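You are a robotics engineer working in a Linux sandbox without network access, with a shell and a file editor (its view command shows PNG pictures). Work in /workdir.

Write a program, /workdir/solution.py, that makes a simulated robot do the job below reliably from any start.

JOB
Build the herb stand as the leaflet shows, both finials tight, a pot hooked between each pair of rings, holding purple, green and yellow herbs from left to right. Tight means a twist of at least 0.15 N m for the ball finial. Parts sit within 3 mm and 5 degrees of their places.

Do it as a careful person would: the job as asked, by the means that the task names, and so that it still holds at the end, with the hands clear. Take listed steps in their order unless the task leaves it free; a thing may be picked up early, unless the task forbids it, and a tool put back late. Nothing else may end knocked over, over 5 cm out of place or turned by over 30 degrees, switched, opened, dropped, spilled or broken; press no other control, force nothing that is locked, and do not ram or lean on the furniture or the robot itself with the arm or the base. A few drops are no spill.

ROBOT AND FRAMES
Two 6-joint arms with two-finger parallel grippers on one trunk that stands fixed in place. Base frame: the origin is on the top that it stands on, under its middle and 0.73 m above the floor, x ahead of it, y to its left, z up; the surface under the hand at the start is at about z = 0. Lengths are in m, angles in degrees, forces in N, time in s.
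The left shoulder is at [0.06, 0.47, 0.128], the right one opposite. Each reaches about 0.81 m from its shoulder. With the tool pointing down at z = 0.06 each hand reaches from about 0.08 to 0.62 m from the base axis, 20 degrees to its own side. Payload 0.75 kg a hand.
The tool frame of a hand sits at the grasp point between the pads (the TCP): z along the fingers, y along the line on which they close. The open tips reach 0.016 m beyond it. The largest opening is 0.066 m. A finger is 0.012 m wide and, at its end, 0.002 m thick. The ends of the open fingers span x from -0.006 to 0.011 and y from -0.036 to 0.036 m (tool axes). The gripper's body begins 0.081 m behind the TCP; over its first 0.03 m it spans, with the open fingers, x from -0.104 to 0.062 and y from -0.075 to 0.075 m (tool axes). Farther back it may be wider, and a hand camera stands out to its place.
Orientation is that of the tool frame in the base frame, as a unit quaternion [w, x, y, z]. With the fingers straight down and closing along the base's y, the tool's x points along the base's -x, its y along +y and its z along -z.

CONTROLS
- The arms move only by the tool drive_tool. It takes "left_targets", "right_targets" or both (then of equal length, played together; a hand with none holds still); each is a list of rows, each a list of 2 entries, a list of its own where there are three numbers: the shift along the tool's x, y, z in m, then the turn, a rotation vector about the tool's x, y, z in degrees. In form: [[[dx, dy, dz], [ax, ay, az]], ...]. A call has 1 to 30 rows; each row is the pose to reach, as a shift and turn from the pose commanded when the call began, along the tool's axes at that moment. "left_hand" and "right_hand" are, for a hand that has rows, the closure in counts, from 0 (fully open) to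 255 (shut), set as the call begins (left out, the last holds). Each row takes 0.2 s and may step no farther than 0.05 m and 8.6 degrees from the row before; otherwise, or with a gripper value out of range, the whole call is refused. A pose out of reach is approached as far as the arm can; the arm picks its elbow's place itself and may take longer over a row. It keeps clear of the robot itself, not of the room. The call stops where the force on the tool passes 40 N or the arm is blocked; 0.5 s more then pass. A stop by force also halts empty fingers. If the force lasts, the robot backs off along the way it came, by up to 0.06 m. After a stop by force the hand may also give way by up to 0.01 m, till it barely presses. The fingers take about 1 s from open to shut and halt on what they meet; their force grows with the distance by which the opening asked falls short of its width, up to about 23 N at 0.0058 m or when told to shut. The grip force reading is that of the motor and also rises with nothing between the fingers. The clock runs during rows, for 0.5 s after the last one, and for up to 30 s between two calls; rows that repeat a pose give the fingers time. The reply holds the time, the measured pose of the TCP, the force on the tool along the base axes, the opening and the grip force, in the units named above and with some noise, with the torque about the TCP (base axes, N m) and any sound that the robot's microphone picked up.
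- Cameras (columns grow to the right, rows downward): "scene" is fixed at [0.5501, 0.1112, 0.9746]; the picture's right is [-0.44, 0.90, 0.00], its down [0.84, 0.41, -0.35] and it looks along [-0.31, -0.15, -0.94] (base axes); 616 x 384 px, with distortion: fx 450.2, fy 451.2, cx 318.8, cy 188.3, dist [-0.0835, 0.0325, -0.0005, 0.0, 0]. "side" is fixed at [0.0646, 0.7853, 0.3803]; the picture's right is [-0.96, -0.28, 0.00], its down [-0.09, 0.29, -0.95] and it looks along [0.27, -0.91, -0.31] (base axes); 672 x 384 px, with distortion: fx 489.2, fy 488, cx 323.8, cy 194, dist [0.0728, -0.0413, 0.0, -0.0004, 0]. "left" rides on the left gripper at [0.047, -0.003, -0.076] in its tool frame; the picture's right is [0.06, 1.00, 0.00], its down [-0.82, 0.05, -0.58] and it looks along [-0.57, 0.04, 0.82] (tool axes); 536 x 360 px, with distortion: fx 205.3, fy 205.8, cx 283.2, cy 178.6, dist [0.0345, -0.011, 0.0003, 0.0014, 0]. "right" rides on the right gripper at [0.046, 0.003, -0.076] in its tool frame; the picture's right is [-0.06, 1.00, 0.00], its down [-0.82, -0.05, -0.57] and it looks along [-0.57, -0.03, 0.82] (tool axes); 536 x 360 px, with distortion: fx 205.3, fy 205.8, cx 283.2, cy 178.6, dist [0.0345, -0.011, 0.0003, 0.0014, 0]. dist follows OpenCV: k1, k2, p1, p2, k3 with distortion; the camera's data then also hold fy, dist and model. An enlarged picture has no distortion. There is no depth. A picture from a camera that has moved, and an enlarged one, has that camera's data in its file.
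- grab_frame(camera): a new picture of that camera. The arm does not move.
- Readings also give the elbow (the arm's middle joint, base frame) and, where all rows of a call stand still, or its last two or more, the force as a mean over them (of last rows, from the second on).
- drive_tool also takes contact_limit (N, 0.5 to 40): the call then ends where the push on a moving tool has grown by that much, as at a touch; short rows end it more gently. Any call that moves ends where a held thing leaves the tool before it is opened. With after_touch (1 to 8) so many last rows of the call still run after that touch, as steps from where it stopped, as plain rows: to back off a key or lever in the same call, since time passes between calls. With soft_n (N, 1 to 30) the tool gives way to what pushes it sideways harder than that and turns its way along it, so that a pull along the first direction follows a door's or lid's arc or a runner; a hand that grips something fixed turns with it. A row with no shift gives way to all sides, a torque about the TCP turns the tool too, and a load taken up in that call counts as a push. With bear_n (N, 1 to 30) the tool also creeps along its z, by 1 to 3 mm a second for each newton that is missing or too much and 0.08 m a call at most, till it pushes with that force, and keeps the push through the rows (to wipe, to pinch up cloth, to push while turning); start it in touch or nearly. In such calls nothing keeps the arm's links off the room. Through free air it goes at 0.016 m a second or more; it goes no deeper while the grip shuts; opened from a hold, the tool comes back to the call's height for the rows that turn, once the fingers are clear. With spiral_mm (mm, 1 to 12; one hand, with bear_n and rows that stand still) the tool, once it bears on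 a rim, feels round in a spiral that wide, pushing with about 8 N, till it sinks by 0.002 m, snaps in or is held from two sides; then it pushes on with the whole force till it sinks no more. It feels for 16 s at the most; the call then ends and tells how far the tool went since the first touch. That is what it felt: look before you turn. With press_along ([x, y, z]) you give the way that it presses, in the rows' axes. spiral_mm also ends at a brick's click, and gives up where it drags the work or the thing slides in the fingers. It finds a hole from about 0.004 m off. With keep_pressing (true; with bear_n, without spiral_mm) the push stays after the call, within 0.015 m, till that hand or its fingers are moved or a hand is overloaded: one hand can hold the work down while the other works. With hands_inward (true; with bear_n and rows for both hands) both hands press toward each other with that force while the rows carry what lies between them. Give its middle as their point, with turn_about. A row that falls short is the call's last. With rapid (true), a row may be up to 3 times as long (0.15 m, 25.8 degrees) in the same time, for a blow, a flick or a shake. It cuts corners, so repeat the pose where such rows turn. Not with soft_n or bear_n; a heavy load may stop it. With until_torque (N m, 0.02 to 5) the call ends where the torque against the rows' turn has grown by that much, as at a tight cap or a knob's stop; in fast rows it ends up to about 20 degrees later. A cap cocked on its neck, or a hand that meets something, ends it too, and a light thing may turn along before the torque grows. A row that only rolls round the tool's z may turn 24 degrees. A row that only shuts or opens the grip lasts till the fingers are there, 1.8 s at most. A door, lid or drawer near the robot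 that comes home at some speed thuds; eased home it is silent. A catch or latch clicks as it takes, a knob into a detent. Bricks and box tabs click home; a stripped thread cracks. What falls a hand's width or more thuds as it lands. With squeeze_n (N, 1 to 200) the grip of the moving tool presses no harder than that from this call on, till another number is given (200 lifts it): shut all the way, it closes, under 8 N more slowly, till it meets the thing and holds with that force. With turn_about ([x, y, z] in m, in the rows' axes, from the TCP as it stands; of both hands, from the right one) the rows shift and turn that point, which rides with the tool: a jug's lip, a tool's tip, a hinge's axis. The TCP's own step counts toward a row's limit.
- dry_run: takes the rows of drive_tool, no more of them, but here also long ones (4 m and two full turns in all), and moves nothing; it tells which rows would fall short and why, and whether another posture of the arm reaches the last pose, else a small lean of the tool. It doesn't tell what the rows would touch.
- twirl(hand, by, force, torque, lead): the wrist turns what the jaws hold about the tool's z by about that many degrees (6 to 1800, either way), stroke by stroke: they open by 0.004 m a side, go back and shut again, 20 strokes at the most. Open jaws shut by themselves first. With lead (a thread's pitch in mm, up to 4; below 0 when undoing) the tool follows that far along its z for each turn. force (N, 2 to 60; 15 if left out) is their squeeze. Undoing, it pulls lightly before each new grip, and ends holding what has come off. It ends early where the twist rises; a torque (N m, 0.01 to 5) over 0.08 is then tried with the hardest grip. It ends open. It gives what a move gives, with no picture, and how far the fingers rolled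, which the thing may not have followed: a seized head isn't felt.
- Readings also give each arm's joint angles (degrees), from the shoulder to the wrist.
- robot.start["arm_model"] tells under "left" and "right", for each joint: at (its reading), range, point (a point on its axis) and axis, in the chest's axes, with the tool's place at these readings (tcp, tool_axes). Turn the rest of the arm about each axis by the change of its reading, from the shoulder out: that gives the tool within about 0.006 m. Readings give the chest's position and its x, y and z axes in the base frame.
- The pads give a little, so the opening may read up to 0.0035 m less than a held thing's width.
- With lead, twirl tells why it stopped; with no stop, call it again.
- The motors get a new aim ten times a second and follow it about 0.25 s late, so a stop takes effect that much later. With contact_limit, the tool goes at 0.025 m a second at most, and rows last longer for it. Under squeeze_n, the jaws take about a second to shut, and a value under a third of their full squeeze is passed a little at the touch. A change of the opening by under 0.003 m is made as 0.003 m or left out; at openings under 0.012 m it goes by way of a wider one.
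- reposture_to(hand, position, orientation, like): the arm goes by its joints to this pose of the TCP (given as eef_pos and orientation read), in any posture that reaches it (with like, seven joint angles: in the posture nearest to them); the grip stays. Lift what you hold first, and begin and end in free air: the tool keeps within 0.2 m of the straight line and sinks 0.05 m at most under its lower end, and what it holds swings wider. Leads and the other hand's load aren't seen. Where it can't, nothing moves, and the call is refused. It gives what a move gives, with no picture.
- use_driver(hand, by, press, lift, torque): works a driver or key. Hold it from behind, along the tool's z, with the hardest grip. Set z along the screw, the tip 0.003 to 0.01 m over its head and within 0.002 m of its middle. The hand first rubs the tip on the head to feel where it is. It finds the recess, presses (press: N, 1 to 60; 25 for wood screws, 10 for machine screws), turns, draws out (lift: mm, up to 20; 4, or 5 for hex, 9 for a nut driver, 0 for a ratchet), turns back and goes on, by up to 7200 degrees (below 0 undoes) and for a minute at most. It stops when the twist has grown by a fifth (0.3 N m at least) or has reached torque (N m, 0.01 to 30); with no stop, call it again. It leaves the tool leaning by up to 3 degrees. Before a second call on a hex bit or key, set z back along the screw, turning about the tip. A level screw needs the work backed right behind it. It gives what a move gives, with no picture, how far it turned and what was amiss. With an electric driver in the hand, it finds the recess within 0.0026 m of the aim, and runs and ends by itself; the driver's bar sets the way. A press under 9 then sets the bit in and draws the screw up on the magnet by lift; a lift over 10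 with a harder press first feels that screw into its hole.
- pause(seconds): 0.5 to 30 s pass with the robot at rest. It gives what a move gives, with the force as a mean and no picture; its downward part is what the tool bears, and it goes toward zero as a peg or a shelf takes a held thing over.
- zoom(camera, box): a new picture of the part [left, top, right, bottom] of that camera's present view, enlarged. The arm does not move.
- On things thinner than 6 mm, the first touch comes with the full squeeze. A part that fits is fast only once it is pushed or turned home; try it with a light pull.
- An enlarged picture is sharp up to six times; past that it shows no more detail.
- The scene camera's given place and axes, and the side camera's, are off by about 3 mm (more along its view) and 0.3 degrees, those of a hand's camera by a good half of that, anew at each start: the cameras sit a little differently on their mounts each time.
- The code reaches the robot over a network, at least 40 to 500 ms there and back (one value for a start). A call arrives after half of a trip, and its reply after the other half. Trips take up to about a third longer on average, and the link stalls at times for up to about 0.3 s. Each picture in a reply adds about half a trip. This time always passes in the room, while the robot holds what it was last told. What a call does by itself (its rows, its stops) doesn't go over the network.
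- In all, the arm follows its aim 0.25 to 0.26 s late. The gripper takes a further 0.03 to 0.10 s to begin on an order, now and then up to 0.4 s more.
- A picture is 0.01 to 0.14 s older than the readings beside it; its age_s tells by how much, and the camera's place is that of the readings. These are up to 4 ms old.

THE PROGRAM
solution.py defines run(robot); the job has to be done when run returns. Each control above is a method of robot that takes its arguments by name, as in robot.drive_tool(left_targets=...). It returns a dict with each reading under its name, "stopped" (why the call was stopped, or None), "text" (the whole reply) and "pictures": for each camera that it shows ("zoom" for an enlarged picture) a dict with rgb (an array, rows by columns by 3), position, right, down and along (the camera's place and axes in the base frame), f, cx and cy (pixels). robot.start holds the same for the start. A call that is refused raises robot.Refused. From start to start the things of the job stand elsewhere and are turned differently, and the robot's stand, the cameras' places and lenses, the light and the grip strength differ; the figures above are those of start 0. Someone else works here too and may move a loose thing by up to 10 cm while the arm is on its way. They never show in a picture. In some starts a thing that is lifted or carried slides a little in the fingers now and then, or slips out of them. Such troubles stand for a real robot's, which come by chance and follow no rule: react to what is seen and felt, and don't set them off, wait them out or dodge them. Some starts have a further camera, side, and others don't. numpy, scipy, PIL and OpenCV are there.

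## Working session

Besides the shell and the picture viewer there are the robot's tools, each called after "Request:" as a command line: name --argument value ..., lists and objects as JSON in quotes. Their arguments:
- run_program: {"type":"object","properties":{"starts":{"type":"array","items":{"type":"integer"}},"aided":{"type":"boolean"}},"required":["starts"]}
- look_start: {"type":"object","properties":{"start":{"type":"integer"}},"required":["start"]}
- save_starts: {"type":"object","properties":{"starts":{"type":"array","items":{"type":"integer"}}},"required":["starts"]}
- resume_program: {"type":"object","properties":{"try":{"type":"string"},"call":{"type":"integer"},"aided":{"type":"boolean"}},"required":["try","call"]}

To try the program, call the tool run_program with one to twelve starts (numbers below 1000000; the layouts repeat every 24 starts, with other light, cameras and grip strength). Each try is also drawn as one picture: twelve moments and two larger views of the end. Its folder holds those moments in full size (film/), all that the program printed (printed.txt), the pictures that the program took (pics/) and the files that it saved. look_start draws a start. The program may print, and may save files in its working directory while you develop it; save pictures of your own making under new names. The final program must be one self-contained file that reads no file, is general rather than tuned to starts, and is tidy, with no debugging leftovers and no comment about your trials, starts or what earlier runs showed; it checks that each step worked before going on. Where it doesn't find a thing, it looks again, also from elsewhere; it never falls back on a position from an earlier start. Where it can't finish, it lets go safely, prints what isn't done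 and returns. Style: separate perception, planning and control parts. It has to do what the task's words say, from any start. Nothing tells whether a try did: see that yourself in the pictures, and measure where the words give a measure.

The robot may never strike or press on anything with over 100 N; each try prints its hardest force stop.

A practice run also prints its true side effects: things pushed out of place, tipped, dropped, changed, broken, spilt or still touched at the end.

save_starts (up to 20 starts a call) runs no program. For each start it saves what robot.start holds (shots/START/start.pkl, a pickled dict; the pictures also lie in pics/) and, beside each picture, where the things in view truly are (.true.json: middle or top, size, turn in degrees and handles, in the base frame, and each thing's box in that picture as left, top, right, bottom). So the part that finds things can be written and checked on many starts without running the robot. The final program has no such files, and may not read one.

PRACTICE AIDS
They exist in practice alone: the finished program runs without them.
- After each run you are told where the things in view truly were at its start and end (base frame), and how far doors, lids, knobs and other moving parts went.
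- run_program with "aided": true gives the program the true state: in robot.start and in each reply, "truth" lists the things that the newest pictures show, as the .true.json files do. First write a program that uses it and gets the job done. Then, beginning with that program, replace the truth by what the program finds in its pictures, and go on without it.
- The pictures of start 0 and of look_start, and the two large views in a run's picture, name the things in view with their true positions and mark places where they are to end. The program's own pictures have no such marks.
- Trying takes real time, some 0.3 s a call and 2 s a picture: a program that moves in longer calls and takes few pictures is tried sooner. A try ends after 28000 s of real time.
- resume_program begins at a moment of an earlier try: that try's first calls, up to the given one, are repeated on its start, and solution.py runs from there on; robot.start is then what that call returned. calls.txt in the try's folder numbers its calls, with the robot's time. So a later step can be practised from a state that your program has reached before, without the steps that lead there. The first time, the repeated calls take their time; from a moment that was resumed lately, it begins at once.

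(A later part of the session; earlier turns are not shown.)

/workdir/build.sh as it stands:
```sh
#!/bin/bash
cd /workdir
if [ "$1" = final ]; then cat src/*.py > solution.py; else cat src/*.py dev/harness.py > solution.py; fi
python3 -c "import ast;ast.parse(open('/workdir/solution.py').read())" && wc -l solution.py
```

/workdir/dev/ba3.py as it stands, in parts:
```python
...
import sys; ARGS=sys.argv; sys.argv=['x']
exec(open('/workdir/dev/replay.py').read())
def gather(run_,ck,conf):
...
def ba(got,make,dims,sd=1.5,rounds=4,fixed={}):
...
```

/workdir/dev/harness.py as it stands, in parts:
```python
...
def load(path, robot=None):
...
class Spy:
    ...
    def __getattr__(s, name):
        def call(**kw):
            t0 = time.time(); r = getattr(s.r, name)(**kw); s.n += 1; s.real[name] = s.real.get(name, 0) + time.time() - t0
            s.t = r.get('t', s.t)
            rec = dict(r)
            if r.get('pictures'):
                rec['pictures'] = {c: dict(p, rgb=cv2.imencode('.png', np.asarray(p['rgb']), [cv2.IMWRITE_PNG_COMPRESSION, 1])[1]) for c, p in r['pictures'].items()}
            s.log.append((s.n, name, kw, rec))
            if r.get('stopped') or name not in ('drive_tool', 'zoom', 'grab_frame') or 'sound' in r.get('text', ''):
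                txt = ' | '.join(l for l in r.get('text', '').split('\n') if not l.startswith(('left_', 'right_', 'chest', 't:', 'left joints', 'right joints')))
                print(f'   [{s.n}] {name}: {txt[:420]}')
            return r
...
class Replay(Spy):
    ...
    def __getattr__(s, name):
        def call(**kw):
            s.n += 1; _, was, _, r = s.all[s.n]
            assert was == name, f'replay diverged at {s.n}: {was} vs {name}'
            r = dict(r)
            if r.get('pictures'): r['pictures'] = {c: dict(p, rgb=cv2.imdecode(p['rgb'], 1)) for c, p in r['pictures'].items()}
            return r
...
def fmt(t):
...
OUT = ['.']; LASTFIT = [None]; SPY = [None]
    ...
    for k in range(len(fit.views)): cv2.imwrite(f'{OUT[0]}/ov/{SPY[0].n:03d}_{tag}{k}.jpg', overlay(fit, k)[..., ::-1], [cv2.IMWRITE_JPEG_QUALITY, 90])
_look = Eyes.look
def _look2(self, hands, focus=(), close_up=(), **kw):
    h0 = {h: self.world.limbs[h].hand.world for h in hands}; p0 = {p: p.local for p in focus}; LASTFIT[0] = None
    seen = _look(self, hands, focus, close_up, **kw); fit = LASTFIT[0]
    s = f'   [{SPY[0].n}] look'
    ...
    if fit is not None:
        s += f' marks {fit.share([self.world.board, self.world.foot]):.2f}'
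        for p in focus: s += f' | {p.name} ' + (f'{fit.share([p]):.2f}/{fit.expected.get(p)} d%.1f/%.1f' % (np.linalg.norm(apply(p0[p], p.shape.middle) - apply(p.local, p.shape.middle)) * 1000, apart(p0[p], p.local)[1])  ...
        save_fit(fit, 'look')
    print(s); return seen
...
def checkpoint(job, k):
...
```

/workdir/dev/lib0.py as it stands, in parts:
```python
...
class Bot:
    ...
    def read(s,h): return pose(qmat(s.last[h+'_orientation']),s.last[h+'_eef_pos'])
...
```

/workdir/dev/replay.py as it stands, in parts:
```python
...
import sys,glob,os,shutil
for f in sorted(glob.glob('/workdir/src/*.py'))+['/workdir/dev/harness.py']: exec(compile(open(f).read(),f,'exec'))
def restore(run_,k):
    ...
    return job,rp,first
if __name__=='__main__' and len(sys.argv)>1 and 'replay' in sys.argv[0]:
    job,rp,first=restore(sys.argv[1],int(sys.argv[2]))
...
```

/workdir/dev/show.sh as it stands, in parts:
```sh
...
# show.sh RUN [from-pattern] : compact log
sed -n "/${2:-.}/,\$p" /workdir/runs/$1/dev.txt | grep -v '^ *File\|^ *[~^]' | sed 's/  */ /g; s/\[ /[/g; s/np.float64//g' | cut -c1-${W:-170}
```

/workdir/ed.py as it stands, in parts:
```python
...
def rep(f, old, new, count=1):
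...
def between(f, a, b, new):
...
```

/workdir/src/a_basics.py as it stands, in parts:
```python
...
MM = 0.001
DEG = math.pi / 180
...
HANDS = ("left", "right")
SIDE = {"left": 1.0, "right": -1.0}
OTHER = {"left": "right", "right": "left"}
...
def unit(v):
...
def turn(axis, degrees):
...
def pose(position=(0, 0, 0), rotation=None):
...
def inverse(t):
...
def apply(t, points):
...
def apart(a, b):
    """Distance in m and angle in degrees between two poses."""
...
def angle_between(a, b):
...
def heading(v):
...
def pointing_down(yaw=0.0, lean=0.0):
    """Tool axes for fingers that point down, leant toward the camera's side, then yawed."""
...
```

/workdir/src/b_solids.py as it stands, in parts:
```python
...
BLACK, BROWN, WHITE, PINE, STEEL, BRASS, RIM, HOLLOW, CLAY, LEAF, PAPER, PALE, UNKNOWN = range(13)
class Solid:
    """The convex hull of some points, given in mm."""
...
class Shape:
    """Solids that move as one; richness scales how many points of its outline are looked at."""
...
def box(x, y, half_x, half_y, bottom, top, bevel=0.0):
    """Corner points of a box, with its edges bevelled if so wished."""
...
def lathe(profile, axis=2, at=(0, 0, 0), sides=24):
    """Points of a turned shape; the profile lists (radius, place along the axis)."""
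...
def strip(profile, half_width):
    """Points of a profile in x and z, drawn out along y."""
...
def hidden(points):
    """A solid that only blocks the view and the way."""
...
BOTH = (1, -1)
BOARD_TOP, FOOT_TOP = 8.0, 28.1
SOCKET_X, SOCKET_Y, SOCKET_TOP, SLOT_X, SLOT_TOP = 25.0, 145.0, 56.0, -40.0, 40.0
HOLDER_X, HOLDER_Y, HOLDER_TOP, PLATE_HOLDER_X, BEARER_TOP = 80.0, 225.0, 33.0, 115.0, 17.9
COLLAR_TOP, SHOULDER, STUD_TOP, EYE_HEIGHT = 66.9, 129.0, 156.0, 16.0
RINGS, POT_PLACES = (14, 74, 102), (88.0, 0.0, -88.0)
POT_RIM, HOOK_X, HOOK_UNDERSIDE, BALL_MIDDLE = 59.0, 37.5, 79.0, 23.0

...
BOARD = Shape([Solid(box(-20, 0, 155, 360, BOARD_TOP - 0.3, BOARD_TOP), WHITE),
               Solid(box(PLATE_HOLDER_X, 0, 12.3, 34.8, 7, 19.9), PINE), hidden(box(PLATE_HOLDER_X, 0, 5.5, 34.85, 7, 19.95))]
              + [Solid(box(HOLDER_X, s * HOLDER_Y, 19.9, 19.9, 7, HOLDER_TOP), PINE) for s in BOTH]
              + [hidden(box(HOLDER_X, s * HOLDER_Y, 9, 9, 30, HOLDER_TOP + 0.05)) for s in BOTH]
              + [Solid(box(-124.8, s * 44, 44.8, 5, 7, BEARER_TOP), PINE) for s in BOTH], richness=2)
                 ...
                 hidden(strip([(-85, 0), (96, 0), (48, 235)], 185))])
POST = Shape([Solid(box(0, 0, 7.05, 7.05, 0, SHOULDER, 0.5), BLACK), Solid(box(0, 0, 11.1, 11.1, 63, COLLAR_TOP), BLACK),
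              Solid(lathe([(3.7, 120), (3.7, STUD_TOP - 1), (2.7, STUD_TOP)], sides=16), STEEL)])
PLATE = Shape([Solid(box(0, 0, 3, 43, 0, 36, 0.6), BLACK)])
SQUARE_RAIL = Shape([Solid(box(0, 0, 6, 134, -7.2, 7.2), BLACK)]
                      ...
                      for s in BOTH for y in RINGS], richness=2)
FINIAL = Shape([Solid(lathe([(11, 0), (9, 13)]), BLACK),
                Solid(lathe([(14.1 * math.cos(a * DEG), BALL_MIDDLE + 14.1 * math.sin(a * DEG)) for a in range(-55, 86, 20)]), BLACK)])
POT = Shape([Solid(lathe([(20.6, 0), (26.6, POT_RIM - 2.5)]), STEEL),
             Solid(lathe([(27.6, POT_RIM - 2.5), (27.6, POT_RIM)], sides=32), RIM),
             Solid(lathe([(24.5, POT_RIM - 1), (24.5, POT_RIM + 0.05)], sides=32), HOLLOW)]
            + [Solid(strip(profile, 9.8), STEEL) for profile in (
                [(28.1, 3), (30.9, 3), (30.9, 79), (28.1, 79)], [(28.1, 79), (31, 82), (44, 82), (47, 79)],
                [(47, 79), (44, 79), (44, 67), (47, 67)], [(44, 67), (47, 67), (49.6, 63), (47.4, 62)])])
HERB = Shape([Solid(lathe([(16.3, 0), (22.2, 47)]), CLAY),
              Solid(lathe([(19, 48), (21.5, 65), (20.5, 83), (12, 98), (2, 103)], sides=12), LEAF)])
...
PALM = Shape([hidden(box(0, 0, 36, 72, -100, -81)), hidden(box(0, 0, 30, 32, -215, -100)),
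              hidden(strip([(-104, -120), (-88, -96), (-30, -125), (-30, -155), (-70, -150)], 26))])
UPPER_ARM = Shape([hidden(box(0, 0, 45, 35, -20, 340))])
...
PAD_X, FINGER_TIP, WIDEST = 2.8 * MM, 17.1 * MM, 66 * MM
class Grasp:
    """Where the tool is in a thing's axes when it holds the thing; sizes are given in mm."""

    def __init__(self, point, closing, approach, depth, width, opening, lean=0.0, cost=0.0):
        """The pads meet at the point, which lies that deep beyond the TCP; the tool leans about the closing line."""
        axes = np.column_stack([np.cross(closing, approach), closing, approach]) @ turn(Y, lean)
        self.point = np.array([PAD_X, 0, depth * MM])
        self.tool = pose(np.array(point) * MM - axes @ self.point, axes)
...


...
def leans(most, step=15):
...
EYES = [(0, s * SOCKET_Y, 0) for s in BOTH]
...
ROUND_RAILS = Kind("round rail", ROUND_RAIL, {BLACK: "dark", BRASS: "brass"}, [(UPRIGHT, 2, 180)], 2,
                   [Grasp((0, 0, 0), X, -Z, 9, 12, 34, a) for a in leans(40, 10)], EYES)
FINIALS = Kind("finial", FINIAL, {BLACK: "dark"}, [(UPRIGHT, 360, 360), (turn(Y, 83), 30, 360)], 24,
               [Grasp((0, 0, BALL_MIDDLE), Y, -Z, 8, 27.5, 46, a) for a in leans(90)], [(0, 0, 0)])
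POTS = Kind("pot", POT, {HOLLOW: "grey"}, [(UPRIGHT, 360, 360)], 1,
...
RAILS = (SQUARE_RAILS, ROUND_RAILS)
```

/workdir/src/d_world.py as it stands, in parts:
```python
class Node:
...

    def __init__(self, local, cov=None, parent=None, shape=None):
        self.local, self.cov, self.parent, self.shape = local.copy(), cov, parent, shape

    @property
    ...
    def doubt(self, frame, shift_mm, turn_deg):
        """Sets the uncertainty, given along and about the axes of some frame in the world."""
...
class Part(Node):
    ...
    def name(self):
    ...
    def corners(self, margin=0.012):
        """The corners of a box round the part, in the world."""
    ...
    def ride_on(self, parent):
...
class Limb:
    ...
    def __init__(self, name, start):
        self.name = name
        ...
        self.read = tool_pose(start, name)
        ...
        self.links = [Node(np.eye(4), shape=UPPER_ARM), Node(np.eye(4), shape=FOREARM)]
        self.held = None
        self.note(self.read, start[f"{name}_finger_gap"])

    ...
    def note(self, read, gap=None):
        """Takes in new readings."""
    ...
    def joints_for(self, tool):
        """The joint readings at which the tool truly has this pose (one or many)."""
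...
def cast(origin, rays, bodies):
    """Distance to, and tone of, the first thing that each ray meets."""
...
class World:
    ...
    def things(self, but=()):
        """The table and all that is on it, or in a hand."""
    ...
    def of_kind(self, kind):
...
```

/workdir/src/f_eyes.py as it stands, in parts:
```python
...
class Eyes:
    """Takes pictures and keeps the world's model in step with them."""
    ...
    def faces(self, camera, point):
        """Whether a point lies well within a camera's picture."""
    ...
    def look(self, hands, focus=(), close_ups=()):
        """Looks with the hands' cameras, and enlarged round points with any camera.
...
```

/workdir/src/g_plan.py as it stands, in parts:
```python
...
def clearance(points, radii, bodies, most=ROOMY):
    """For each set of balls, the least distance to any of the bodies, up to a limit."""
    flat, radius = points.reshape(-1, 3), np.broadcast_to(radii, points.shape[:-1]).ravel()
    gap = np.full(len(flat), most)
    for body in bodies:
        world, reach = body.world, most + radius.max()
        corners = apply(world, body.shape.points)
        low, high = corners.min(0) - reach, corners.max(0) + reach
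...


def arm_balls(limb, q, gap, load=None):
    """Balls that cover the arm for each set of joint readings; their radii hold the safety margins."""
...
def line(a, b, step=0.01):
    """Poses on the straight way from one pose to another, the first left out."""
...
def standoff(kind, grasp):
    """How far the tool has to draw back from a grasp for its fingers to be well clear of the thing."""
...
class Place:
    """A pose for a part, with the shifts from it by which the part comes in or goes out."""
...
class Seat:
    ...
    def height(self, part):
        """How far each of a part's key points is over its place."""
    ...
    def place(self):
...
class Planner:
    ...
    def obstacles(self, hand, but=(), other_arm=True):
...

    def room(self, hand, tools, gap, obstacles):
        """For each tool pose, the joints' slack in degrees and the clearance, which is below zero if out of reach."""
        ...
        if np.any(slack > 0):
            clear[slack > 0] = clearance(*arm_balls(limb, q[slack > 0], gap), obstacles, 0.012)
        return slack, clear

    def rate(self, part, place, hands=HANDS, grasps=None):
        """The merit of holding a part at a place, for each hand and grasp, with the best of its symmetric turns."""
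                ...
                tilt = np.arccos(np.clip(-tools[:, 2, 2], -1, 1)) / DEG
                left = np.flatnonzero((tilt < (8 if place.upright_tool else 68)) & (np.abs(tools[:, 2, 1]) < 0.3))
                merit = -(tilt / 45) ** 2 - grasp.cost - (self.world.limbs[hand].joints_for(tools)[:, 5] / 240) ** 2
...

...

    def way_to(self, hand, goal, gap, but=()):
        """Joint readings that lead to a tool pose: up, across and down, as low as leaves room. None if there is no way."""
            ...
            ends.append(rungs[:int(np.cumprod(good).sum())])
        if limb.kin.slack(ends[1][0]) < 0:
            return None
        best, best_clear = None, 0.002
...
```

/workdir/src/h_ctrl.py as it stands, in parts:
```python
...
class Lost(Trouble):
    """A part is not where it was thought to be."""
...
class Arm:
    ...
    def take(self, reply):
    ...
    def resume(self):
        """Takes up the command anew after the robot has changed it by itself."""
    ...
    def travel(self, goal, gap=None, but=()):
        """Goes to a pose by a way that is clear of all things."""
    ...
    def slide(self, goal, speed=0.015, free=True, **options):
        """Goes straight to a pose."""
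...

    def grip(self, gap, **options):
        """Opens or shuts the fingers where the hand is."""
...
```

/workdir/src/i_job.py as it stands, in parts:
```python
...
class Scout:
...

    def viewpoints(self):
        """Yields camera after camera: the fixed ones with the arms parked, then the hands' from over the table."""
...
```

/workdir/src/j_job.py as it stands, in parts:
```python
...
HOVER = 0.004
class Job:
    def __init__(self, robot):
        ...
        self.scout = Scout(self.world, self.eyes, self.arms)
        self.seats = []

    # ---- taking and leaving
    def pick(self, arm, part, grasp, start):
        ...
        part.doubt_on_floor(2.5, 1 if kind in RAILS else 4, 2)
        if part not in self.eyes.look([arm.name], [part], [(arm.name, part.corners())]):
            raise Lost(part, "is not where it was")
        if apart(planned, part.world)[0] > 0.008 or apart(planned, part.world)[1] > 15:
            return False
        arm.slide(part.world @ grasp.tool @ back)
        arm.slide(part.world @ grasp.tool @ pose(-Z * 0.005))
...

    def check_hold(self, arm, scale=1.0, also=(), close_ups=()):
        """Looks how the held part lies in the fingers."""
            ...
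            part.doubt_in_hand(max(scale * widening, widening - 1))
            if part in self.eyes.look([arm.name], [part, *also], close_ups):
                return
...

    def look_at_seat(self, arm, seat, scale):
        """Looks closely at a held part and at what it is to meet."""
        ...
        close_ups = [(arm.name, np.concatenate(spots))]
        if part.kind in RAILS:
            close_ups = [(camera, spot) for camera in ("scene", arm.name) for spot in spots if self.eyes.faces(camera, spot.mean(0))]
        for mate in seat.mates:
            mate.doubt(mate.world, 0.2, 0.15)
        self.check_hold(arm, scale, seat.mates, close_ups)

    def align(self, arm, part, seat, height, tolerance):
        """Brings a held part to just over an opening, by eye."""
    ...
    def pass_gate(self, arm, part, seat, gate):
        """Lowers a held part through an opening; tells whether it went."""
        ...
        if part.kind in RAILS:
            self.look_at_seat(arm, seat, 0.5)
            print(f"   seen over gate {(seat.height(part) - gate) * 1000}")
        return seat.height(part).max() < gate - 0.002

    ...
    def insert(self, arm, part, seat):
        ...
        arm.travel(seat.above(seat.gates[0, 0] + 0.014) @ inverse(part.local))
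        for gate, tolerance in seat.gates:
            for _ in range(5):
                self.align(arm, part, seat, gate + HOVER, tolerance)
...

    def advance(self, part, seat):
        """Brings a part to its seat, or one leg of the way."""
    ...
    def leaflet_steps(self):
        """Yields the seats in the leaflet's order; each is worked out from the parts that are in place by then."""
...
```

View /workdir/v/m.png

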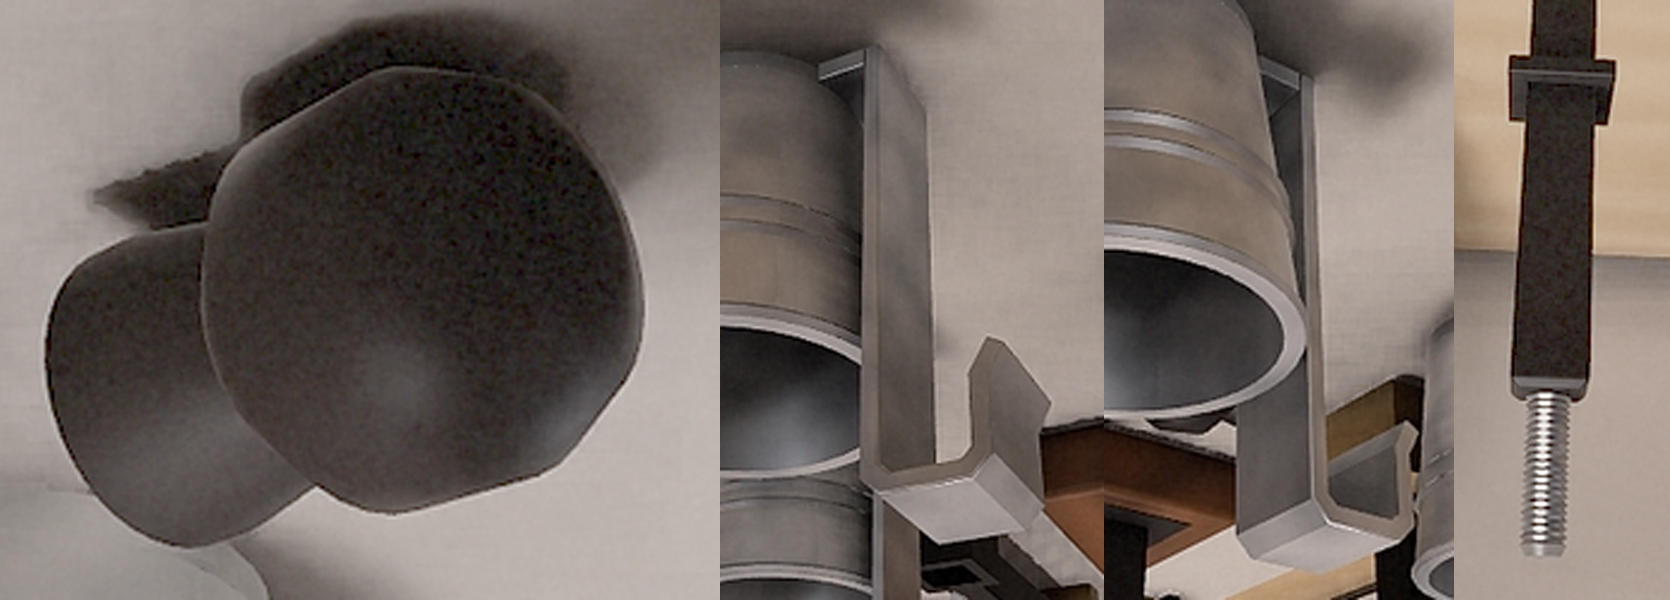

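```bash
cd /workdir; cat > dev/t11.py <<'E'
exec(open('/workdir/dev/ba3.py').read())
got=load('/workdir/v/got18.pkl')
def board(hw,hz,nw,nl,nz,Bw,Bl,by,bw,bz):
    return Shape([Solid(box(-20, 0, Bw, Bl, BOARD_TOP - 0.3, BOARD_TOP), WHITE),
               Solid(box(PLATE_HOLDER_X, 0, nw, nl, 7, nz), PINE), hidden(box(PLATE_HOLDER_X, 0, 5.5, nl+.05, 7, nz+.05))]
              + [Solid(box(HOLDER_X, s * HOLDER_Y, hw, hw, 7, hz), PINE) for s in BOTH]
              + [hidden(box(HOLDER_X, s * HOLDER_Y, 9, 9, 30, hz + 0.05)) for s in BOTH]
              + [Solid(box(-124.8, s * by, 44.8, bw, 7, bz), PINE) for s in BOTH], richness=2)
B=dict(hw=19.9,hz=33,nw=12.3,nl=34.8,nz=19.9,Bw=155,Bl=360,by=44,bw=5,bz=17.9)
which=ARGS[1]; sel=[g for g in got if g[2] and g[2][0].kind.name==which]
if which=='post':
    def make(w,sh,cw,c0,c1,r,top,**b): return [(BOARD,board(**b)),(POST,Shape([Solid(box(0,0,w,w,0,sh,.5),BLACK),Solid(box(0,0,cw,cw,c0,c1),BLACK),Solid(lathe([(r,120),(r,top-1),(r-1,top)],sides=16),STEEL)]))]
    ba(sel,make,dict(w=7,sh=130,cw=11,c0=65,c1=69,r=3.7,top=156,**B),rounds=5)
if which=='finial':
    def make(r0,r1,h1,ra,rb,hb,rc,hc,rd,hd,re,top): return [(FINIAL,Shape([Solid(lathe([(r0,0),(r1,h1)]),BLACK),Solid(lathe([(ra,h1),(rb,hb),(rc,hc),(rd,hd),(re,top)]),BLACK)]))]
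    ba(sel,make,dict(r0=11,r1=9,h1=12,ra=9,rb=12.5,hb=16,rc=14,hc=23,rd=11.5,hd=31,re=5,top=37),rounds=8,fixed=dict(top=.3))
if which=='pot':
    def make(r0,r1,rr,ri,rim,rt,x0,x1,x2,x3,z0,zu,zt,zf,hw,fx,fz):
        return [(POT,Shape([Solid(lathe([(r0, 0), (r1, rim - rt)]), STEEL), Solid(lathe([(rr, rim - rt), (rr, rim)], sides=32), RIM), Solid(lathe([(ri, rim - 1), (ri, rim + 0.05)], sides=32), HOLLOW)]
            + [Solid(strip(profile, hw), STEEL) for profile in ([(x0, z0), (x1, z0), (x1, zu), (x0, zu)], [(x0, zu), (x1, zt), (x2, zt), (x3, zu)],
                [(x3, zu), (x2, zu), (x2, zf), (x3, zf)], [(x2, zf), (x3, zf), (fx+2.2, fz+1), (fx, fz)])]))]
    ba(sel,make,dict(r0=20.6,r1=26.6,rr=27.6,ri=24.5,rim=59,rt=2.5,x0=28.1,x1=30.9,x2=44,x3=47,z0=3,zu=79,zt=82,zf=67,hw=9.8,fx=47.4,fz=62),rounds=5)
if which=='herb':
    def make(r0,r1,h): return [(HERB,Shape([Solid(lathe([(r0, 0), (r1, h)]), CLAY),Solid(lathe([(19, h+1), (21.5, 65), (20.5, 83), (12, 98), (2, 103)], sides=12), LEAF)]))]
    ba(sel,make,dict(r0=16.3,r1=22.2,h=47),rounds=4)
E
(python3 dev/t11.py post; python3 dev/t11.py herb) > /tmp/a.txt 2>&1 & (python3 dev/t11.py finial; python3 dev/t11.py pot) > /tmp/b.txt 2>&1; wait; cat /tmp/a.txt /tmp/b.txt | sed "s/'//g"
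```

```text
Traceback (most recent call last):
  File "/workdir/dev/t11.py", line 13, in <module>
    ba(sel,make,dict(w=7,sh=130,cw=11,c0=65,c1=69,r=3.7,top=156,**B),rounds=5)
    ~~^^^^^^^^^^^^^^^^^^^^^^^^^^^^^^^^^^^^^^^^^^^^^^^^^^^^^^^^^^^^^^^^^^^^^^^^
  File "<string>", line 52, in ba
AttributeError: NoneType object has no attribute n and no __dict__ for setting new attributes
Traceback (most recent call last):
  File "/workdir/dev/t11.py", line 25, in <module>
    ba(sel,make,dict(r0=16.3,r1=22.2,h=47),rounds=4)
    ~~^^^^^^^^^^^^^^^^^^^^^^^^^^^^^^^^^^^^^^^^^^^^^^
  File "<string>", line 52, in ba
AttributeError: NoneType object has no attribute n and no __dict__ for setting new attributes
Traceback (most recent call last):
  File "/workdir/dev/t11.py", line 16, in <module>
    ba(sel,make,dict(r0=11,r1=9,h1=12,ra=9,rb=12.5,hb=16,rc=14,hc=23,rd=11.5,hd=31,re=5,top=37),rounds=8,fixed=dict(top=.3))
    ~~^^^^^^^^^^^^^^^^^^^^^^^^^^^^^^^^^^^^^^^^^^^^^^^^^^^^^^^^^^^^^^^^^^^^^^^^^^^^^^^^^^^^^^^^^^^^^^^^^^^^^^^^^^^^^^^^^^^^^^
  File "<string>", line 52, in ba
AttributeError: NoneType object has no attribute n and no __dict__ for setting new attributes
Traceback (most recent call last):
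  File "/workdir/dev/t11.py", line 22, in <module>
    ba(sel,make,dict(r0=20.6,r1=26.6,rr=27.6,ri=24.5,rim=59,rt=2.5,x0=28.1,x1=30.9,x2=44,x3=47,z0=3,zu=79,zt=82,zf=67,hw=9.8,fx=47.4,fz=62),rounds=5)
    ~~^^^^^^^^^^^^^^^^^^^^^^^^^^^^^^^^^^^^^^^^^^^^^^^^^^^^^^^^^^^^^^^^^^^^^^^^^^^^^^^^^^^^^^^^^^^^^^^^^^^^^^^^^^^^^^^^^^^^^^^^^^^^^^^^^^^^^^^^^^^^^^^
  File "<string>", line 52, in ba
AttributeError: NoneType object has no attribute n and no __dict__ for setting new attributes
```

```bash
cd /workdir; sed -i "s|^got=load|SPY[0]=Replay([],0); OUT[0]='/workdir/v/rp'; got=load|" dev/t11.py; export OMP_NUM_THREADS=1 OPENBLAS_NUM_THREADS=1; (python3 dev/t11.py post; python3 dev/t11.py herb) > /tmp/a.txt 2>&1 & (python3 dev/t11.py finial; python3 dev/t11.py pot) > /tmp/b.txt 2>&1; wait; cat /tmp/a.txt /tmp/b.txt | sed "s/'//g" | cut -c1-600
```

```text
{w: 7.01+-0.01, sh: 129.41+-0.08, cw: 10.86+-0.03, c0: 65.47+-0.09, c1: 69.01+-0.10, r: 3.81+-0.02, top: 156.28+-0.08, hw: 19.86+-0.02, hz: 33.05+-0.07, nw: 11.92+-0.10, nl: 35.64+-0.40, nz: 19.32+-0.27, Bw: 154.83+-0.04, Bl: 360.05+-0.08, by: 42.95+-0.47, bw: 4.25+-0.69, bz: 15.05+-0.50}
33:0.92/0.96 36:0.86/0.95 39:0.92/0.93 43:0.83/0.97 46:0.88/0.96 50:0.83/0.95 55:0.89/0.97 58:0.95/0.95 61:0.89/0.94 65:0.98/0.93 68:0.78/0.94 72:0.79/0.93
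post [ 80.1 225.2   8. ] r[-0.  -0.   0.2]
post [  80. -225.    8.] r[ 0.   0.  -0.2]
{r0: 16.27+-0.03, r1: 22.12+-0.02, h: 46.77+-0.10}
132:0.86/0.84 135:0.99/0.87 139:0.87/0.78 142:0.91/0.78 146:0.95/0.85 150:0.87/0.83 154:0.99/0.87 157:0.98/0.78 160:0.88/0.87 164:0.95/0.84 167:0.85/0.71 170:0.94/0.81
purple herb [-168.1 -258.     8. ] r[-0.   0.  -0.2]
green herb [ -81.5 -355.5    8. ] r[ 0.  -0.  -0.2]
yellow herb [  93.2 -304.     8. ] r[-0.   0.  -0.2]
{r0: 11.25+-0.03, r1: 9.24+-0.17, h1: 12.26+-0.99, ra: 8.36+-0.92, rb: 13.56+-0.04, hb: 17.97+-0.11, rc: 13.95+-0.04, hc: 25.04+-0.31, rd: 12.79+-0.08, hd: 30.60+-0.14, re: 6.15+-0.16, top: 36.53+-0.10}
175:0.47/0.96 178:0.88/0.69 181:0.94/0.87 190:0.67/0.85 193:0.95/0.48
finial [ 24.2 241.5  20. ] r[ 121.2    5.6 -128.9]
finial [   1.  -222.9    8. ] r[ 0.  -0.  -0.2]
{r0: 20.44+-0.04, r1: 28.00+-0.06, rr: 28.48+-0.03, ri: 25.02+-0.03, rim: 58.11+-0.05, rt: 1.45+-0.06, x0: 28.11+-0.07, x1: 30.84+-0.05, x2: 44.03+-0.10, x3: 46.75+-0.08, z0: 1.18+-0.23, zu: 78.81+-0.13, zt: 82.22+-0.07, zf: 67.12+-0.25, hw: 9.88+-0.03, fx: 47.16+-0.09, fz: 62.67+-0.11}
77:0.87/0.80 80:0.87/0.82 84:0.61/0.75 87:0.90/0.96 90:0.96/0.79 94:0.88/0.81 97:0.91/0.79 101:0.83/0.88 104:0.91/0.94 107:0.66/0.78
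pot [-60.1 320.    8. ] r[ 0.  -0.   0.3]
pot [-104.8  224.4    8. ] r[0.  0.  0.9]
```

```bash
cd /workdir; export OMP_NUM_THREADS=1 OPENBLAS_NUM_THREADS=1; cat >> dev/t11.py <<'E'
if which=='post':
    def make(bev,cb,c0,cw): return [(POST,Shape([Solid(box(0,0,7,7,0,130,bev),BLACK),Solid(box(0,0,cw,cw,c0,69,cb),BLACK),Solid(lathe([(3.8,120),(3.8,155),(2.8,156)],sides=16),STEEL)]))]
    ba(sel,make,dict(bev=.9,cb=.3,c0=65,cw=11),rounds=3)
E
sed -i 's/^    ba(sel,make,dict(w=7,sh=130/    0 and ba(sel,make,dict(w=7,sh=130/' dev/t11.py
python3 dev/t11.py post | cut -c1-300 &
cat > dev/t12.py <<'E'
exec(open('/workdir/dev/ba3.py').read())
SPY[0]=Replay([],0); OUT[0]='/workdir/v/rp'; got=load('/workdir/v/got18.pkl')
sel=[g for g in got if g[2] and g[2][0].kind.name=='finial' and g[4]!=175]
for v,w,f,h,n in sel: w.board.shape=w.foot.shape=Shape([hidden(box(0,0,1,1,-50,-49))]); w.table.shape=Shape([Solid(box(300,0,900,900,-30,7.9),WHITE,shown=False)])
def make(r0,r1,h1,rb,hb,rc,hc,rd,hd,re,he,top): return [(FINIAL,Shape([Solid(lathe([(r0,0),(r1,h1)]),BLACK),Solid(lathe([(r1,h1),(rb,hb),(rc,hc),(rd,hd),(re,he),(.5,top)]),BLACK)]))]
import builtins
spread0=spread; spread=lambda a,b: spread0(6,1) if (np.ndim(a)==0 and a==2) else spread0(a,b)
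ba(sel,make,dict(r0=11,r1=9,h1=12,rb=13.3,hb=18,rc=14,hc=24,rd=12.5,hd=30.5,re=6,he=36,top=37),rounds=8,fixed=dict(top=.1,rc=.05))
E
python3 dev/t12.py | sed "s/'//g"; wait; rm -f v/m.png; python3 mont.py v/m.png 4 0.9 v/rp/ov/{178,181,190,193}_ba1.jpg
```

```text
{r0: 11.25+-0.06, r1: 9.10+-0.06, h1: 13.09+-0.15, rb: 13.51+-0.07, hb: 18.12+-0.14, rc: 13.98+-0.05, hc: 27.67+-0.20, rd: 11.37+-0.11, hd: 33.26+-0.18, re: 6.43+-0.30, he: 36.38+-0.21, top: 37.00+-0.10}
178:0.00/0.91 181:0.00/0.99 190:0.00/0.99 193:0.00/0.79
finial [ 21.1 238.   22.5] r[ 120.8    4.8 -129.9]
finial [  -0.  -222.6    8. ] r[ 0.  -0.  -0.2]
{'bev': '0.47+-0.03', 'cb': '0.06+-0.11', 'c0': '65.54+-0.11', 'cw': '10.90+-0.04'}
33:0.92/0.95 36:0.83/0.80 39:0.91/0.91 43:0.84/0.97 46:0.83/0.87 50:0.83/0.95 55:0.90/0.97 58:0.95/0.93 61:0.86/0.90 65:0.98/0.93 68:0.77/0.88 72:0.79/0.93
post [ 80. 225.   8.] r[-0.   0.   0.1]
post [  80. -225.    8.] r[ 0.  -0.  -0.2]
```

View /workdir/v/m.png

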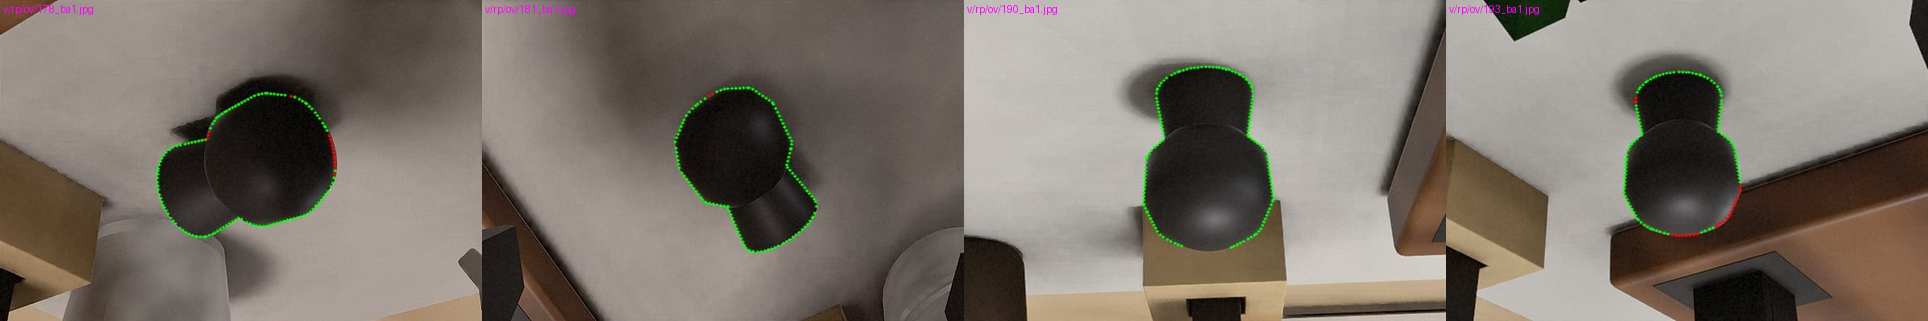

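```bash
cd /workdir; python3 - <<'E'
from ed import *
rep('b',"BOARD_TOP, FOOT_TOP = 8.0, 28.1","BOARD_TOP, FOOT_TOP = 8.0, 28.0")
rep('b',"= 66.9, 129.0, 156.0, 16.0","= 69.0, 130.0, 156.0, 16.0")
rep('b',"= 59.0, 37.5, 79.0, 23.0","= 58.2, 37.5, 78.8, 23.0")
between('b',"POST = Shape(","PLATE = Shape(","""POST = Shape([Solid(box(0, 0, 7, 7, 0, SHOULDER - 0.5, 0.5), BLACK), Solid(box(0, 0, 10.9, 10.9, 65.5, COLLAR_TOP), BLACK),
              Solid(lathe([(3.8, 120), (3.8, STUD_TOP - 0.8), (2.8, STUD_TOP + 0.2)], sides=16), STEEL)])
""")
between('b',"FINIAL = Shape(","HERB = Shape(","""FINIAL = Shape([Solid(lathe([(11.2, 0), (9.1, 13)]), BLACK),
                Solid(lathe([(9.1, 13), (13.5, 18.1), (14, 27.7), (11.4, 33.3), (6.4, 36.4), (0.5, 37)]), BLACK)])
POT = Shape([Solid(lathe([(20.5, 0), (27.8, POT_RIM - 1.5)]), STEEL),
             Solid(lathe([(28.4, POT_RIM - 1.5), (28.4, POT_RIM)], sides=32), RIM),
             Solid(lathe([(25, POT_RIM - 1), (25, POT_RIM + 0.05)], sides=32), HOLLOW)]
            + [Solid(strip(profile, 9.9), STEEL) for profile in (
                [(28.1, 1.5), (30.9, 1.5), (30.9, 79), (28.1, 79)], [(28.1, 79), (31, 82.1), (44, 82.1), (46.8, 79)],
                [(46.8, 79), (44, 79), (44, 67), (46.8, 67)], [(44, 67), (46.8, 67), (49.4, 63.7), (47.2, 62.7)])])
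""")
rep('b',"Solid(box(PLATE_HOLDER_X, 0, 12.3, 34.8, 7, 19.9), PINE), hidden(box(PLATE_HOLDER_X, 0, 5.5, 34.85, 7, 19.95))","Solid(box(PLATE_HOLDER_X, 0, 12.2, 34.9, 7, 19.9), PINE), hidden(box(PLATE_HOLDER_X, 0, 5.5, 34.95, 7, 19.95))")
rep('b',"""              hidden(strip([(-104, -120), (-88, -96), (-30, -125), (-30, -155), (-70, -150)], 26))])""",
"""              hidden(strip([(-104, -120), (-88, -96), (-30, -125), (-30, -155), (-70, -150)], 26)),
              hidden(strip([(64, -76), (34, -96), (30, -125), (66, -100)], 22))])""")
rep('b',"""    def __init__(self, point, closing, approach, depth, width, opening, lean=0.0, cost=0.0):
        \"\"\"The pads meet at the point, which lies that deep beyond the TCP; the tool leans about the closing line.\"\"\"
        axes = np.column_stack([np.cross(closing, approach), closing, approach]) @ turn(Y, lean)
        self.point = np.array([PAD_X, 0, depth * MM])""","""    def __init__(self, point, closing, approach, depth, width, opening, lean=0.0, cost=0.0, centred=False):
        \"\"\"The pads meet at the point, which lies that deep beyond the TCP; the tool leans about the closing line.\"\"\"
        axes = np.column_stack([np.cross(closing, approach), closing, approach]) @ turn(Y, lean)
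        self.point = np.array([0 if centred else PAD_X, 0, depth * MM])""")
rep('b',"(turn(Y, 83), 30, 360)], 24,\n               [Grasp((0, 0, BALL_MIDDLE), Y, -Z, 8, 27.5, 46, a) for a in leans(90)]","(turn(Y, 87), 30, 360)], 24,\n               [Grasp((0, 0, BALL_MIDDLE), Y, -Z, 8, 27.5, 46, a, centred=True) for a in leans(90)]")
rep('b',"[Grasp((0, 0, 0), X, -Z, 9, 12, 34, a) for a in leans(40, 10)], EYES)","[Grasp((0, 0, 0), turn(Y, roll) @ X, turn(Y, roll) @ -Z, 9, 12, 34, a, abs(roll) / 60)\n                    for a in leans(40, 10) for roll in (0, -12, 12, -24, 24)], EYES)")
rep('d',"""    def __init__(self, local, cov=None, parent=None, shape=None):
        self.local, self.cov, self.parent, self.shape = local.copy(), cov, parent, shape
""","""    margin = 0.0

    def __init__(self, local, cov=None, parent=None, shape=None):
        self.local, self.cov, self.parent, self.shape = local.copy(), cov, parent, shape
""")
rep('d',"""        self.held = None
        self.note(self.read""","""        for body in self.bodies:
            body.margin = 0.025
        self.held = None
        self.note(self.read""")
rep('g',"""    flat, radius = points.reshape(-1, 3), np.broadcast_to(radii, points.shape[:-1]).ravel()
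    gap = np.full(len(flat), most)
    for body in bodies:
        world, reach = body.world, most + radius.max()
""","""    flat, radii = points.reshape(-1, 3), np.broadcast_to(radii, points.shape[:-1]).ravel()
    gap = np.full(len(flat), most)
    for body in bodies:
        radius = radii + body.margin
        world, reach = body.world, most + radius.max()
""")
rep('g',"(np.abs(tools[:, 2, 1]) < 0.3))","(np.abs(tools[:, 2, 1]) < 0.45))")
rep('g',"""    def way_to(self, hand, goal, gap, but=()):""","""    def vantages(self, hand, points, but=()):
        \"\"\"Tool poses, best first, from which a free hand sees some points well, and across the other hand's view.\"\"\"
        world, target, tools = self.world, points.mean(0), []
        limb, other = world.limbs[hand], world.limbs[OTHER[hand]]
        for yaw, away, slope, aside in itertools.product(range(0, 360, 15), (0.17, 0.22, 0.28), (28, 42), (28, 42)):
            axes = pointing_down(yaw, aside + slope - 90)
            tools.append(pose(target - turn(Z, yaw) @ turn(Y, slope) @ X * away - axes @ limb.camera.local[:3, 3], axes))
        tools = np.array(tools)
        slack, clear = self.room(hand, tools, WIDEST, self.obstacles(hand), 0.02)
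        screens = [b for b in world.things([world.foot, world.board, world.table, *but]) + other.bodies]
        rated = []
        for tool in tools[(slack > 4) & (clear > 0.018)]:
            eye = apply(tool, limb.camera.local[:3, 3])
            seen = np.mean(cast(eye, unit(points - eye), screens)[0] > np.linalg.norm(points - eye, axis=1))
            across = abs(math.sin((heading(target - eye) - heading(target - other.camera.world[:3, 3])) * DEG))
            rated.append((2 * seen + 0.6 * across - 3 * np.linalg.norm(target - eye) - (limb.joints_for(tool)[5] / 200) ** 2, tool))
        return [tool for _, tool in sorted(rated, key=lambda r: -r[0])]

    def way_to(self, hand, goal, gap, but=()):""")
rep('g',"def room(self, hand, tools, gap, obstacles):","def room(self, hand, tools, gap, obstacles, most=0.012):")
rep('g',"clearance(*arm_balls(limb, q[slack > 0], gap), obstacles, 0.012)","clearance(*arm_balls(limb, q[slack > 0], gap), obstacles, most)")
rep('g',"""        if limb.kin.slack(ends[1][0]) < 0:
            return None""","""        if limb.kin.slack(ends[1][0]) < 0 or clear[0] < -0.004:
            return None""")
rep('h',"""    def grip(self, gap, **options):""","""    def twirl(self, **options):
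        self.take(self.robot.twirl(hand=self.name, **options))
        self.resume()

    def grip(self, gap, **options):""")
rep('i',"""    def viewpoints(self):""","""    def watch(self, hand, points, but=()):
        \"\"\"Brings a free hand to where it has a good view of some points; tells whether it got there.\"\"\"
        for tool in self.arms[hand].planner.vantages(hand, points, but)[:5]:
            with contextlib.suppress(NoWay):
                self.arms[hand].travel(tool, WIDEST)
                return True
        return False

    def viewpoints(self):""")
rep('j',"""    def check_hold(self, arm, scale=1.0, also=(), close_ups=()):""","""    def check_hold(self, arm, scale=1.0, also=(), close_ups=(), watchers=()):""")
rep('j',"self.eyes.look([arm.name], [part, *also], close_ups)","self.eyes.look([arm.name, *watchers], [part, *also], close_ups)")
between('j',"    def look_at_seat(","    def align(","""    def spots(self, part, hand):
        \"\"\"Points round those of a part's key points that lie on a hand's side.\"\"\"
        keys = apply(part.world, part.kind.keys)
        side = SIDE[hand] * keys[:, 1]
        return np.concatenate([key + box(0, 0, 0.02, 0.02, -0.025, 0.025) for key in keys[side > side.max() - 0.1]])

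    def look_at_seat(self, arm, seat, scale):
        \"\"\"Looks closely at a held part and at what it is to meet.\"\"\"
        part = arm.limb.held
        close_ups = [(hand, self.spots(part, hand)) for hand in self.watchers]
        for hand in HANDS if part.kind in RAILS else [arm.name]:
            spot = self.spots(part, hand)
            cameras = [arm.name, "scene"] if part.kind in RAILS else [arm.name]
            close_ups += [(camera, spot) for camera in cameras if self.eyes.faces(camera, spot.mean(0))]
        for mate in seat.mates:
            mate.doubt(mate.world, 0.2, 0.15)
        self.check_hold(arm, scale, seat.mates, close_ups, self.watchers)

""")
rep('j',"""        if part.kind in RAILS:
            self.look_at_seat(arm, seat, 0.5)
            print(f"   seen over gate {(seat.height(part) - gate) * 1000}")
""","""        self.look_at_seat(arm, seat, 0.5)
        print(f"   seen over gate {(seat.height(part) - gate) * 1000}")
""")
rep('j',"""        for gate, tolerance in seat.gates:
            for _ in range(5):""","""        other = OTHER[arm.name]
        self.watchers = [other] if self.scout.watch(other, self.spots(part, other), [part, *seat.mates]) else []
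        print("   watcher", [fmt(inverse(pose(part.middle)) @ self.world.limbs[h].camera.world) for h in self.watchers])
        if part.kind is FINIALS:
            return self.screw_on(arm, part, seat)
        for gate, tolerance in seat.gates:
            for _ in range(5):""")
rep('j',"""        if part not in self.eyes.look([arm.name], [part], [(arm.name, part.corners())]):
            raise Lost(part, "did not stay in its place")""","""        hands = [arm.name, *self.watchers]
        if part not in self.eyes.look(hands, [part], [(hand, part.corners()) for hand in hands]):
            raise Lost(part, "did not stay in its place")""")
rep('j',"""    def advance(self, part, seat):""","""    def screw_on(self, arm, part, seat):
        gate, tolerance = seat.gates[0]
        self.align(arm, part, seat, gate + HOVER, tolerance)
        self.pass_gate(arm, part, seat, gate)
        checkpoint(self, 50)
        grasp = part.grasp
        part.ride_on(None)
        part.grasp = arm.limb.held = None
        for _ in range(4):
            arm.twirl(by=1080, force=15, torque=0.3, lead=1.25)
            print(arm.reply["text"])
            part.doubt(part.world, (1, 1, 3), 2)
            self.eyes.look(self.watchers, [part], [(hand, part.corners()) for hand in self.watchers])
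            print("   height", seat.height(part) * 1000)
            if seat.height(part).max() < 0.0007:
                break
        arm.grip(grasp.opening)
        arm.slide(arm.pose @ pose(-Z * standoff(part.kind, grasp)))
        part.seat, seat.part = seat, part

    def advance(self, part, seat):""")
rep('j',"        self.seats = []\n","        self.seats, self.watchers = [], []\n")
rep('dev/harness.py',"s.t = r.get('t', s.t)\n","s.t = r.get('t', s.t); s.truth = r.get('truth') or s.truth\n")
rep('dev/harness.py',"            r = dict(r)\n","            r = dict(r); s.truth = r.get('truth') or s.truth\n")
rep('dev/harness.py',"""if p in seen else 'UNSEEN')
""","""if p in seen else 'UNSEEN') + (err(self.world, p) if p is focus[0] else '')
""")
rep('dev/harness.py',"_look = Eyes.look\n","""def err(w, p):
    T = SPY[0].truth or []; F = [t for t in T if t['name'] == 'herb stand foot']; T = [t for t in T if p.kind.name.replace('herb', 'bunch') in t['name']]
    if not T or not F: return ''
    at = apply(inverse(w.board.world), p.middle) + np.array(F[0]['centre']) * [1, 1, 0]; t = min(T, key=lambda t: np.linalg.norm(at - t['centre']))
    return ' E(%.1f %.1f %.1f t%.0f/%d)' % (*(at - t['centre']) * 1000, angle_between(p.world[:3, 2], Z), t['tilt'])
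_look = Eyes.look
""")
E
echo '{"last":13}' > dev/conf.json; ./build.sh; cat > dev/t13.py <<'E'
exec(open('/workdir/dev/replay.py').read().replace("if __name__","if 0 and __name__"))
job,rp,first=restore('runs/017_start1',5)
part=job.world.of_kind(ROUND_RAILS)[0]; print(fmt(part.world))
for k,seat in enumerate(job.leaflet_steps(),1):
    if k<5: seat.part=job.seats[k-1].part
    else: break
t=time.time()
for pl in (Place(part.world),seat.place()):
    r=job.planner.rate(part,pl); print([(h[0],g.lean,round(g.cost*60),round(m[0],1)) for (h,g),m in r.items()],time.time()-t)
E
python3 dev/t13.py | sed 's/np.float64//g'
```

```text
1996 solution.py
[103.9 -29.8  24.8] r[  17.3    0.2 -179. ]
[('l', -40, 24, (-0.7)), ('l', -30, 24, (0.3)), ('l', -20, 24, (0.6)), ('l', -10, 24, (-0.1)), ('l', -10, 24, (0.7)), ('l', 0, 24, (0.2)), ('l', 0, 24, (0.7)), ('l', 10, 24, (0.2)), ('l', 10, 24, (0.7)), ('l', 20, 24, (0.2)), ('l', 30, 24, (-0.0)), ('l', 40, 24, (-1.0)), ('r', -40, 24, (-0.9)), ('r', -30, 12, (-0.2)), ('r', -30, 24, (-0.0)), ('r', -30, 24, (-0.6)), ('r', -20, 24, (0.5)), ('r', -20, 24, (-0.2)), ('r', -10, 24, (0.7)), ('r', -10, 24, (0.1)), ('r', 0, 24, (0.9)), ('r', 0, 24, (0.2)), ('r', 10, 24, (0.6)), ('r', 10, 24, (0.3)), ('r', 20, 24, (0.6)), ('r', 20, 24, (0.2)), ('r', 30, 24, (-0.3)), ('r', 30, 24, (-0.3)), ('r', 40, 12, (-1.1)), ('r', 40, 24, (-0.9))] 0.45256829261779785
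[('l', -40, 0, (1.2)), ('l', -40, 12, (0.9)), ('l', -40, 12, (0.9)), ('l', -40, 24, (0.4)), ('l', -40, 24, (0.5)), ('l', -30, 0, (1.5)), ('l', -30, 12, (1.3)), ('l', -30, 12, (1.3)), ('l', -30, 24, (0.9)), ('l', -30, 24, (0.9)), ('l', -20, 0, (1.8)), ('l', -20, 12, (1.5)), ('l', -20, 12, (1.5)), ('l', -20, 24, (1.1)), ('l', -20, 24, (1.0)), ('l', -10, 0, (1.7)), ('l', -10, 12, (1.7)), ('l', -10, 24, (1.3)), ('l', 0, 24, (1.3)), ('l', 0, 24, (0.8)), ('l', 10, 0, (1.6)), ('l', 10, 12, (1.3)), ('l', 10, 24, (0.7)), ('l', 20, 0, (1.4)), ('l', 20, 12, (1.2)), ('l', 20, 12, (1.1)), ('l', 20, 24, (0.8)), ('l', 20, 24, (0.7)), ('l', 30, 0, (1.2)), ('l', 30, 12, (1.0)), ('l', 30, 12, (0.9)), ('l', 30, 24, (0.6)), ('l', 30, 24, (0.5)), ('l', 40, 0, (-0.1)), ('l', 40, 12, (-0.1)), ('l', 40, 24, (-0.2)), ('r', -40, 0, (1.2)), ('r', -40, 12, (0.9)), ('r', -40, 12, (0.9)), ('r', -40, 24, (0.5)), ('r', -40, 24, (-0.0)), ('r', -30, 0, (1.5)), ('r', -30, 12, (1.3)), ('r', -30, 12, (1.3)), ('r', -30, 24, (0.9)), ('r', -30, 24, (0.9)), ('r', -20, 0, (1.8)), ('r', -20, 12, (1.5)), ('r', -20, 12, (1.5)), ('r', -20, 24, (1.1)), ('r', -20, 24, (1.1)), ('r', -10, 0, (1.9)), ('r', -10, 12, (1.7)), ('r', -10, 12, (1.7)), ('r', -10, 24, (1.2)), ('r', -10, 24, (1.3)), ('r', 0, 0, (2.0)), ('r', 0, 12, (1.7)), ('r', 0, 12, (1.7)), ('r', 0, 24, (0.5)), ('r', 0, 24, (1.3)), ('r', 10, 0, (1.6)), ('r', 10, 12, (1.3)), ('r', 10, 12, (1.7)), ('r', 10, 24, (0.6)), ('r', 10, 24, (1.3)), ('r', 20, 0, (1.4)), ('r', 20, 12, (1.1)), ('r', 20, 12, (1.2)), ('r', 20, 24, (0.6)), ('r', 20, 24, (0.8)), ('r', 30, 0, (1.2)), ('r', 30, 12, (0.9)), ('r', 30, 12, (1.0)), ('r', 30, 24, (0.5)), ('r', 30, 24, (0.6)), ('r', 40, 0, (-0.0)), ('r', 40, 12, (-0.1)), ('r', 40, 24, (-0.9))] 1.1450579166412354
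```

```bash
cd /workdir; python3 - <<'E'
from ed import *
rep('j',"""        if apart(planned, part.world)[0] > 0.008 or apart(planned, part.world)[1] > 15:
            return False
""","""        moved, turned = apart(planned, part.world)
        if moved > 0.008 or turned > 15 or not self.planner.rate(part, Place(part.world, start.way), [arm.name], [grasp]):
            return False
""")
E
./build.sh
```

```text
1997 solution.py
```

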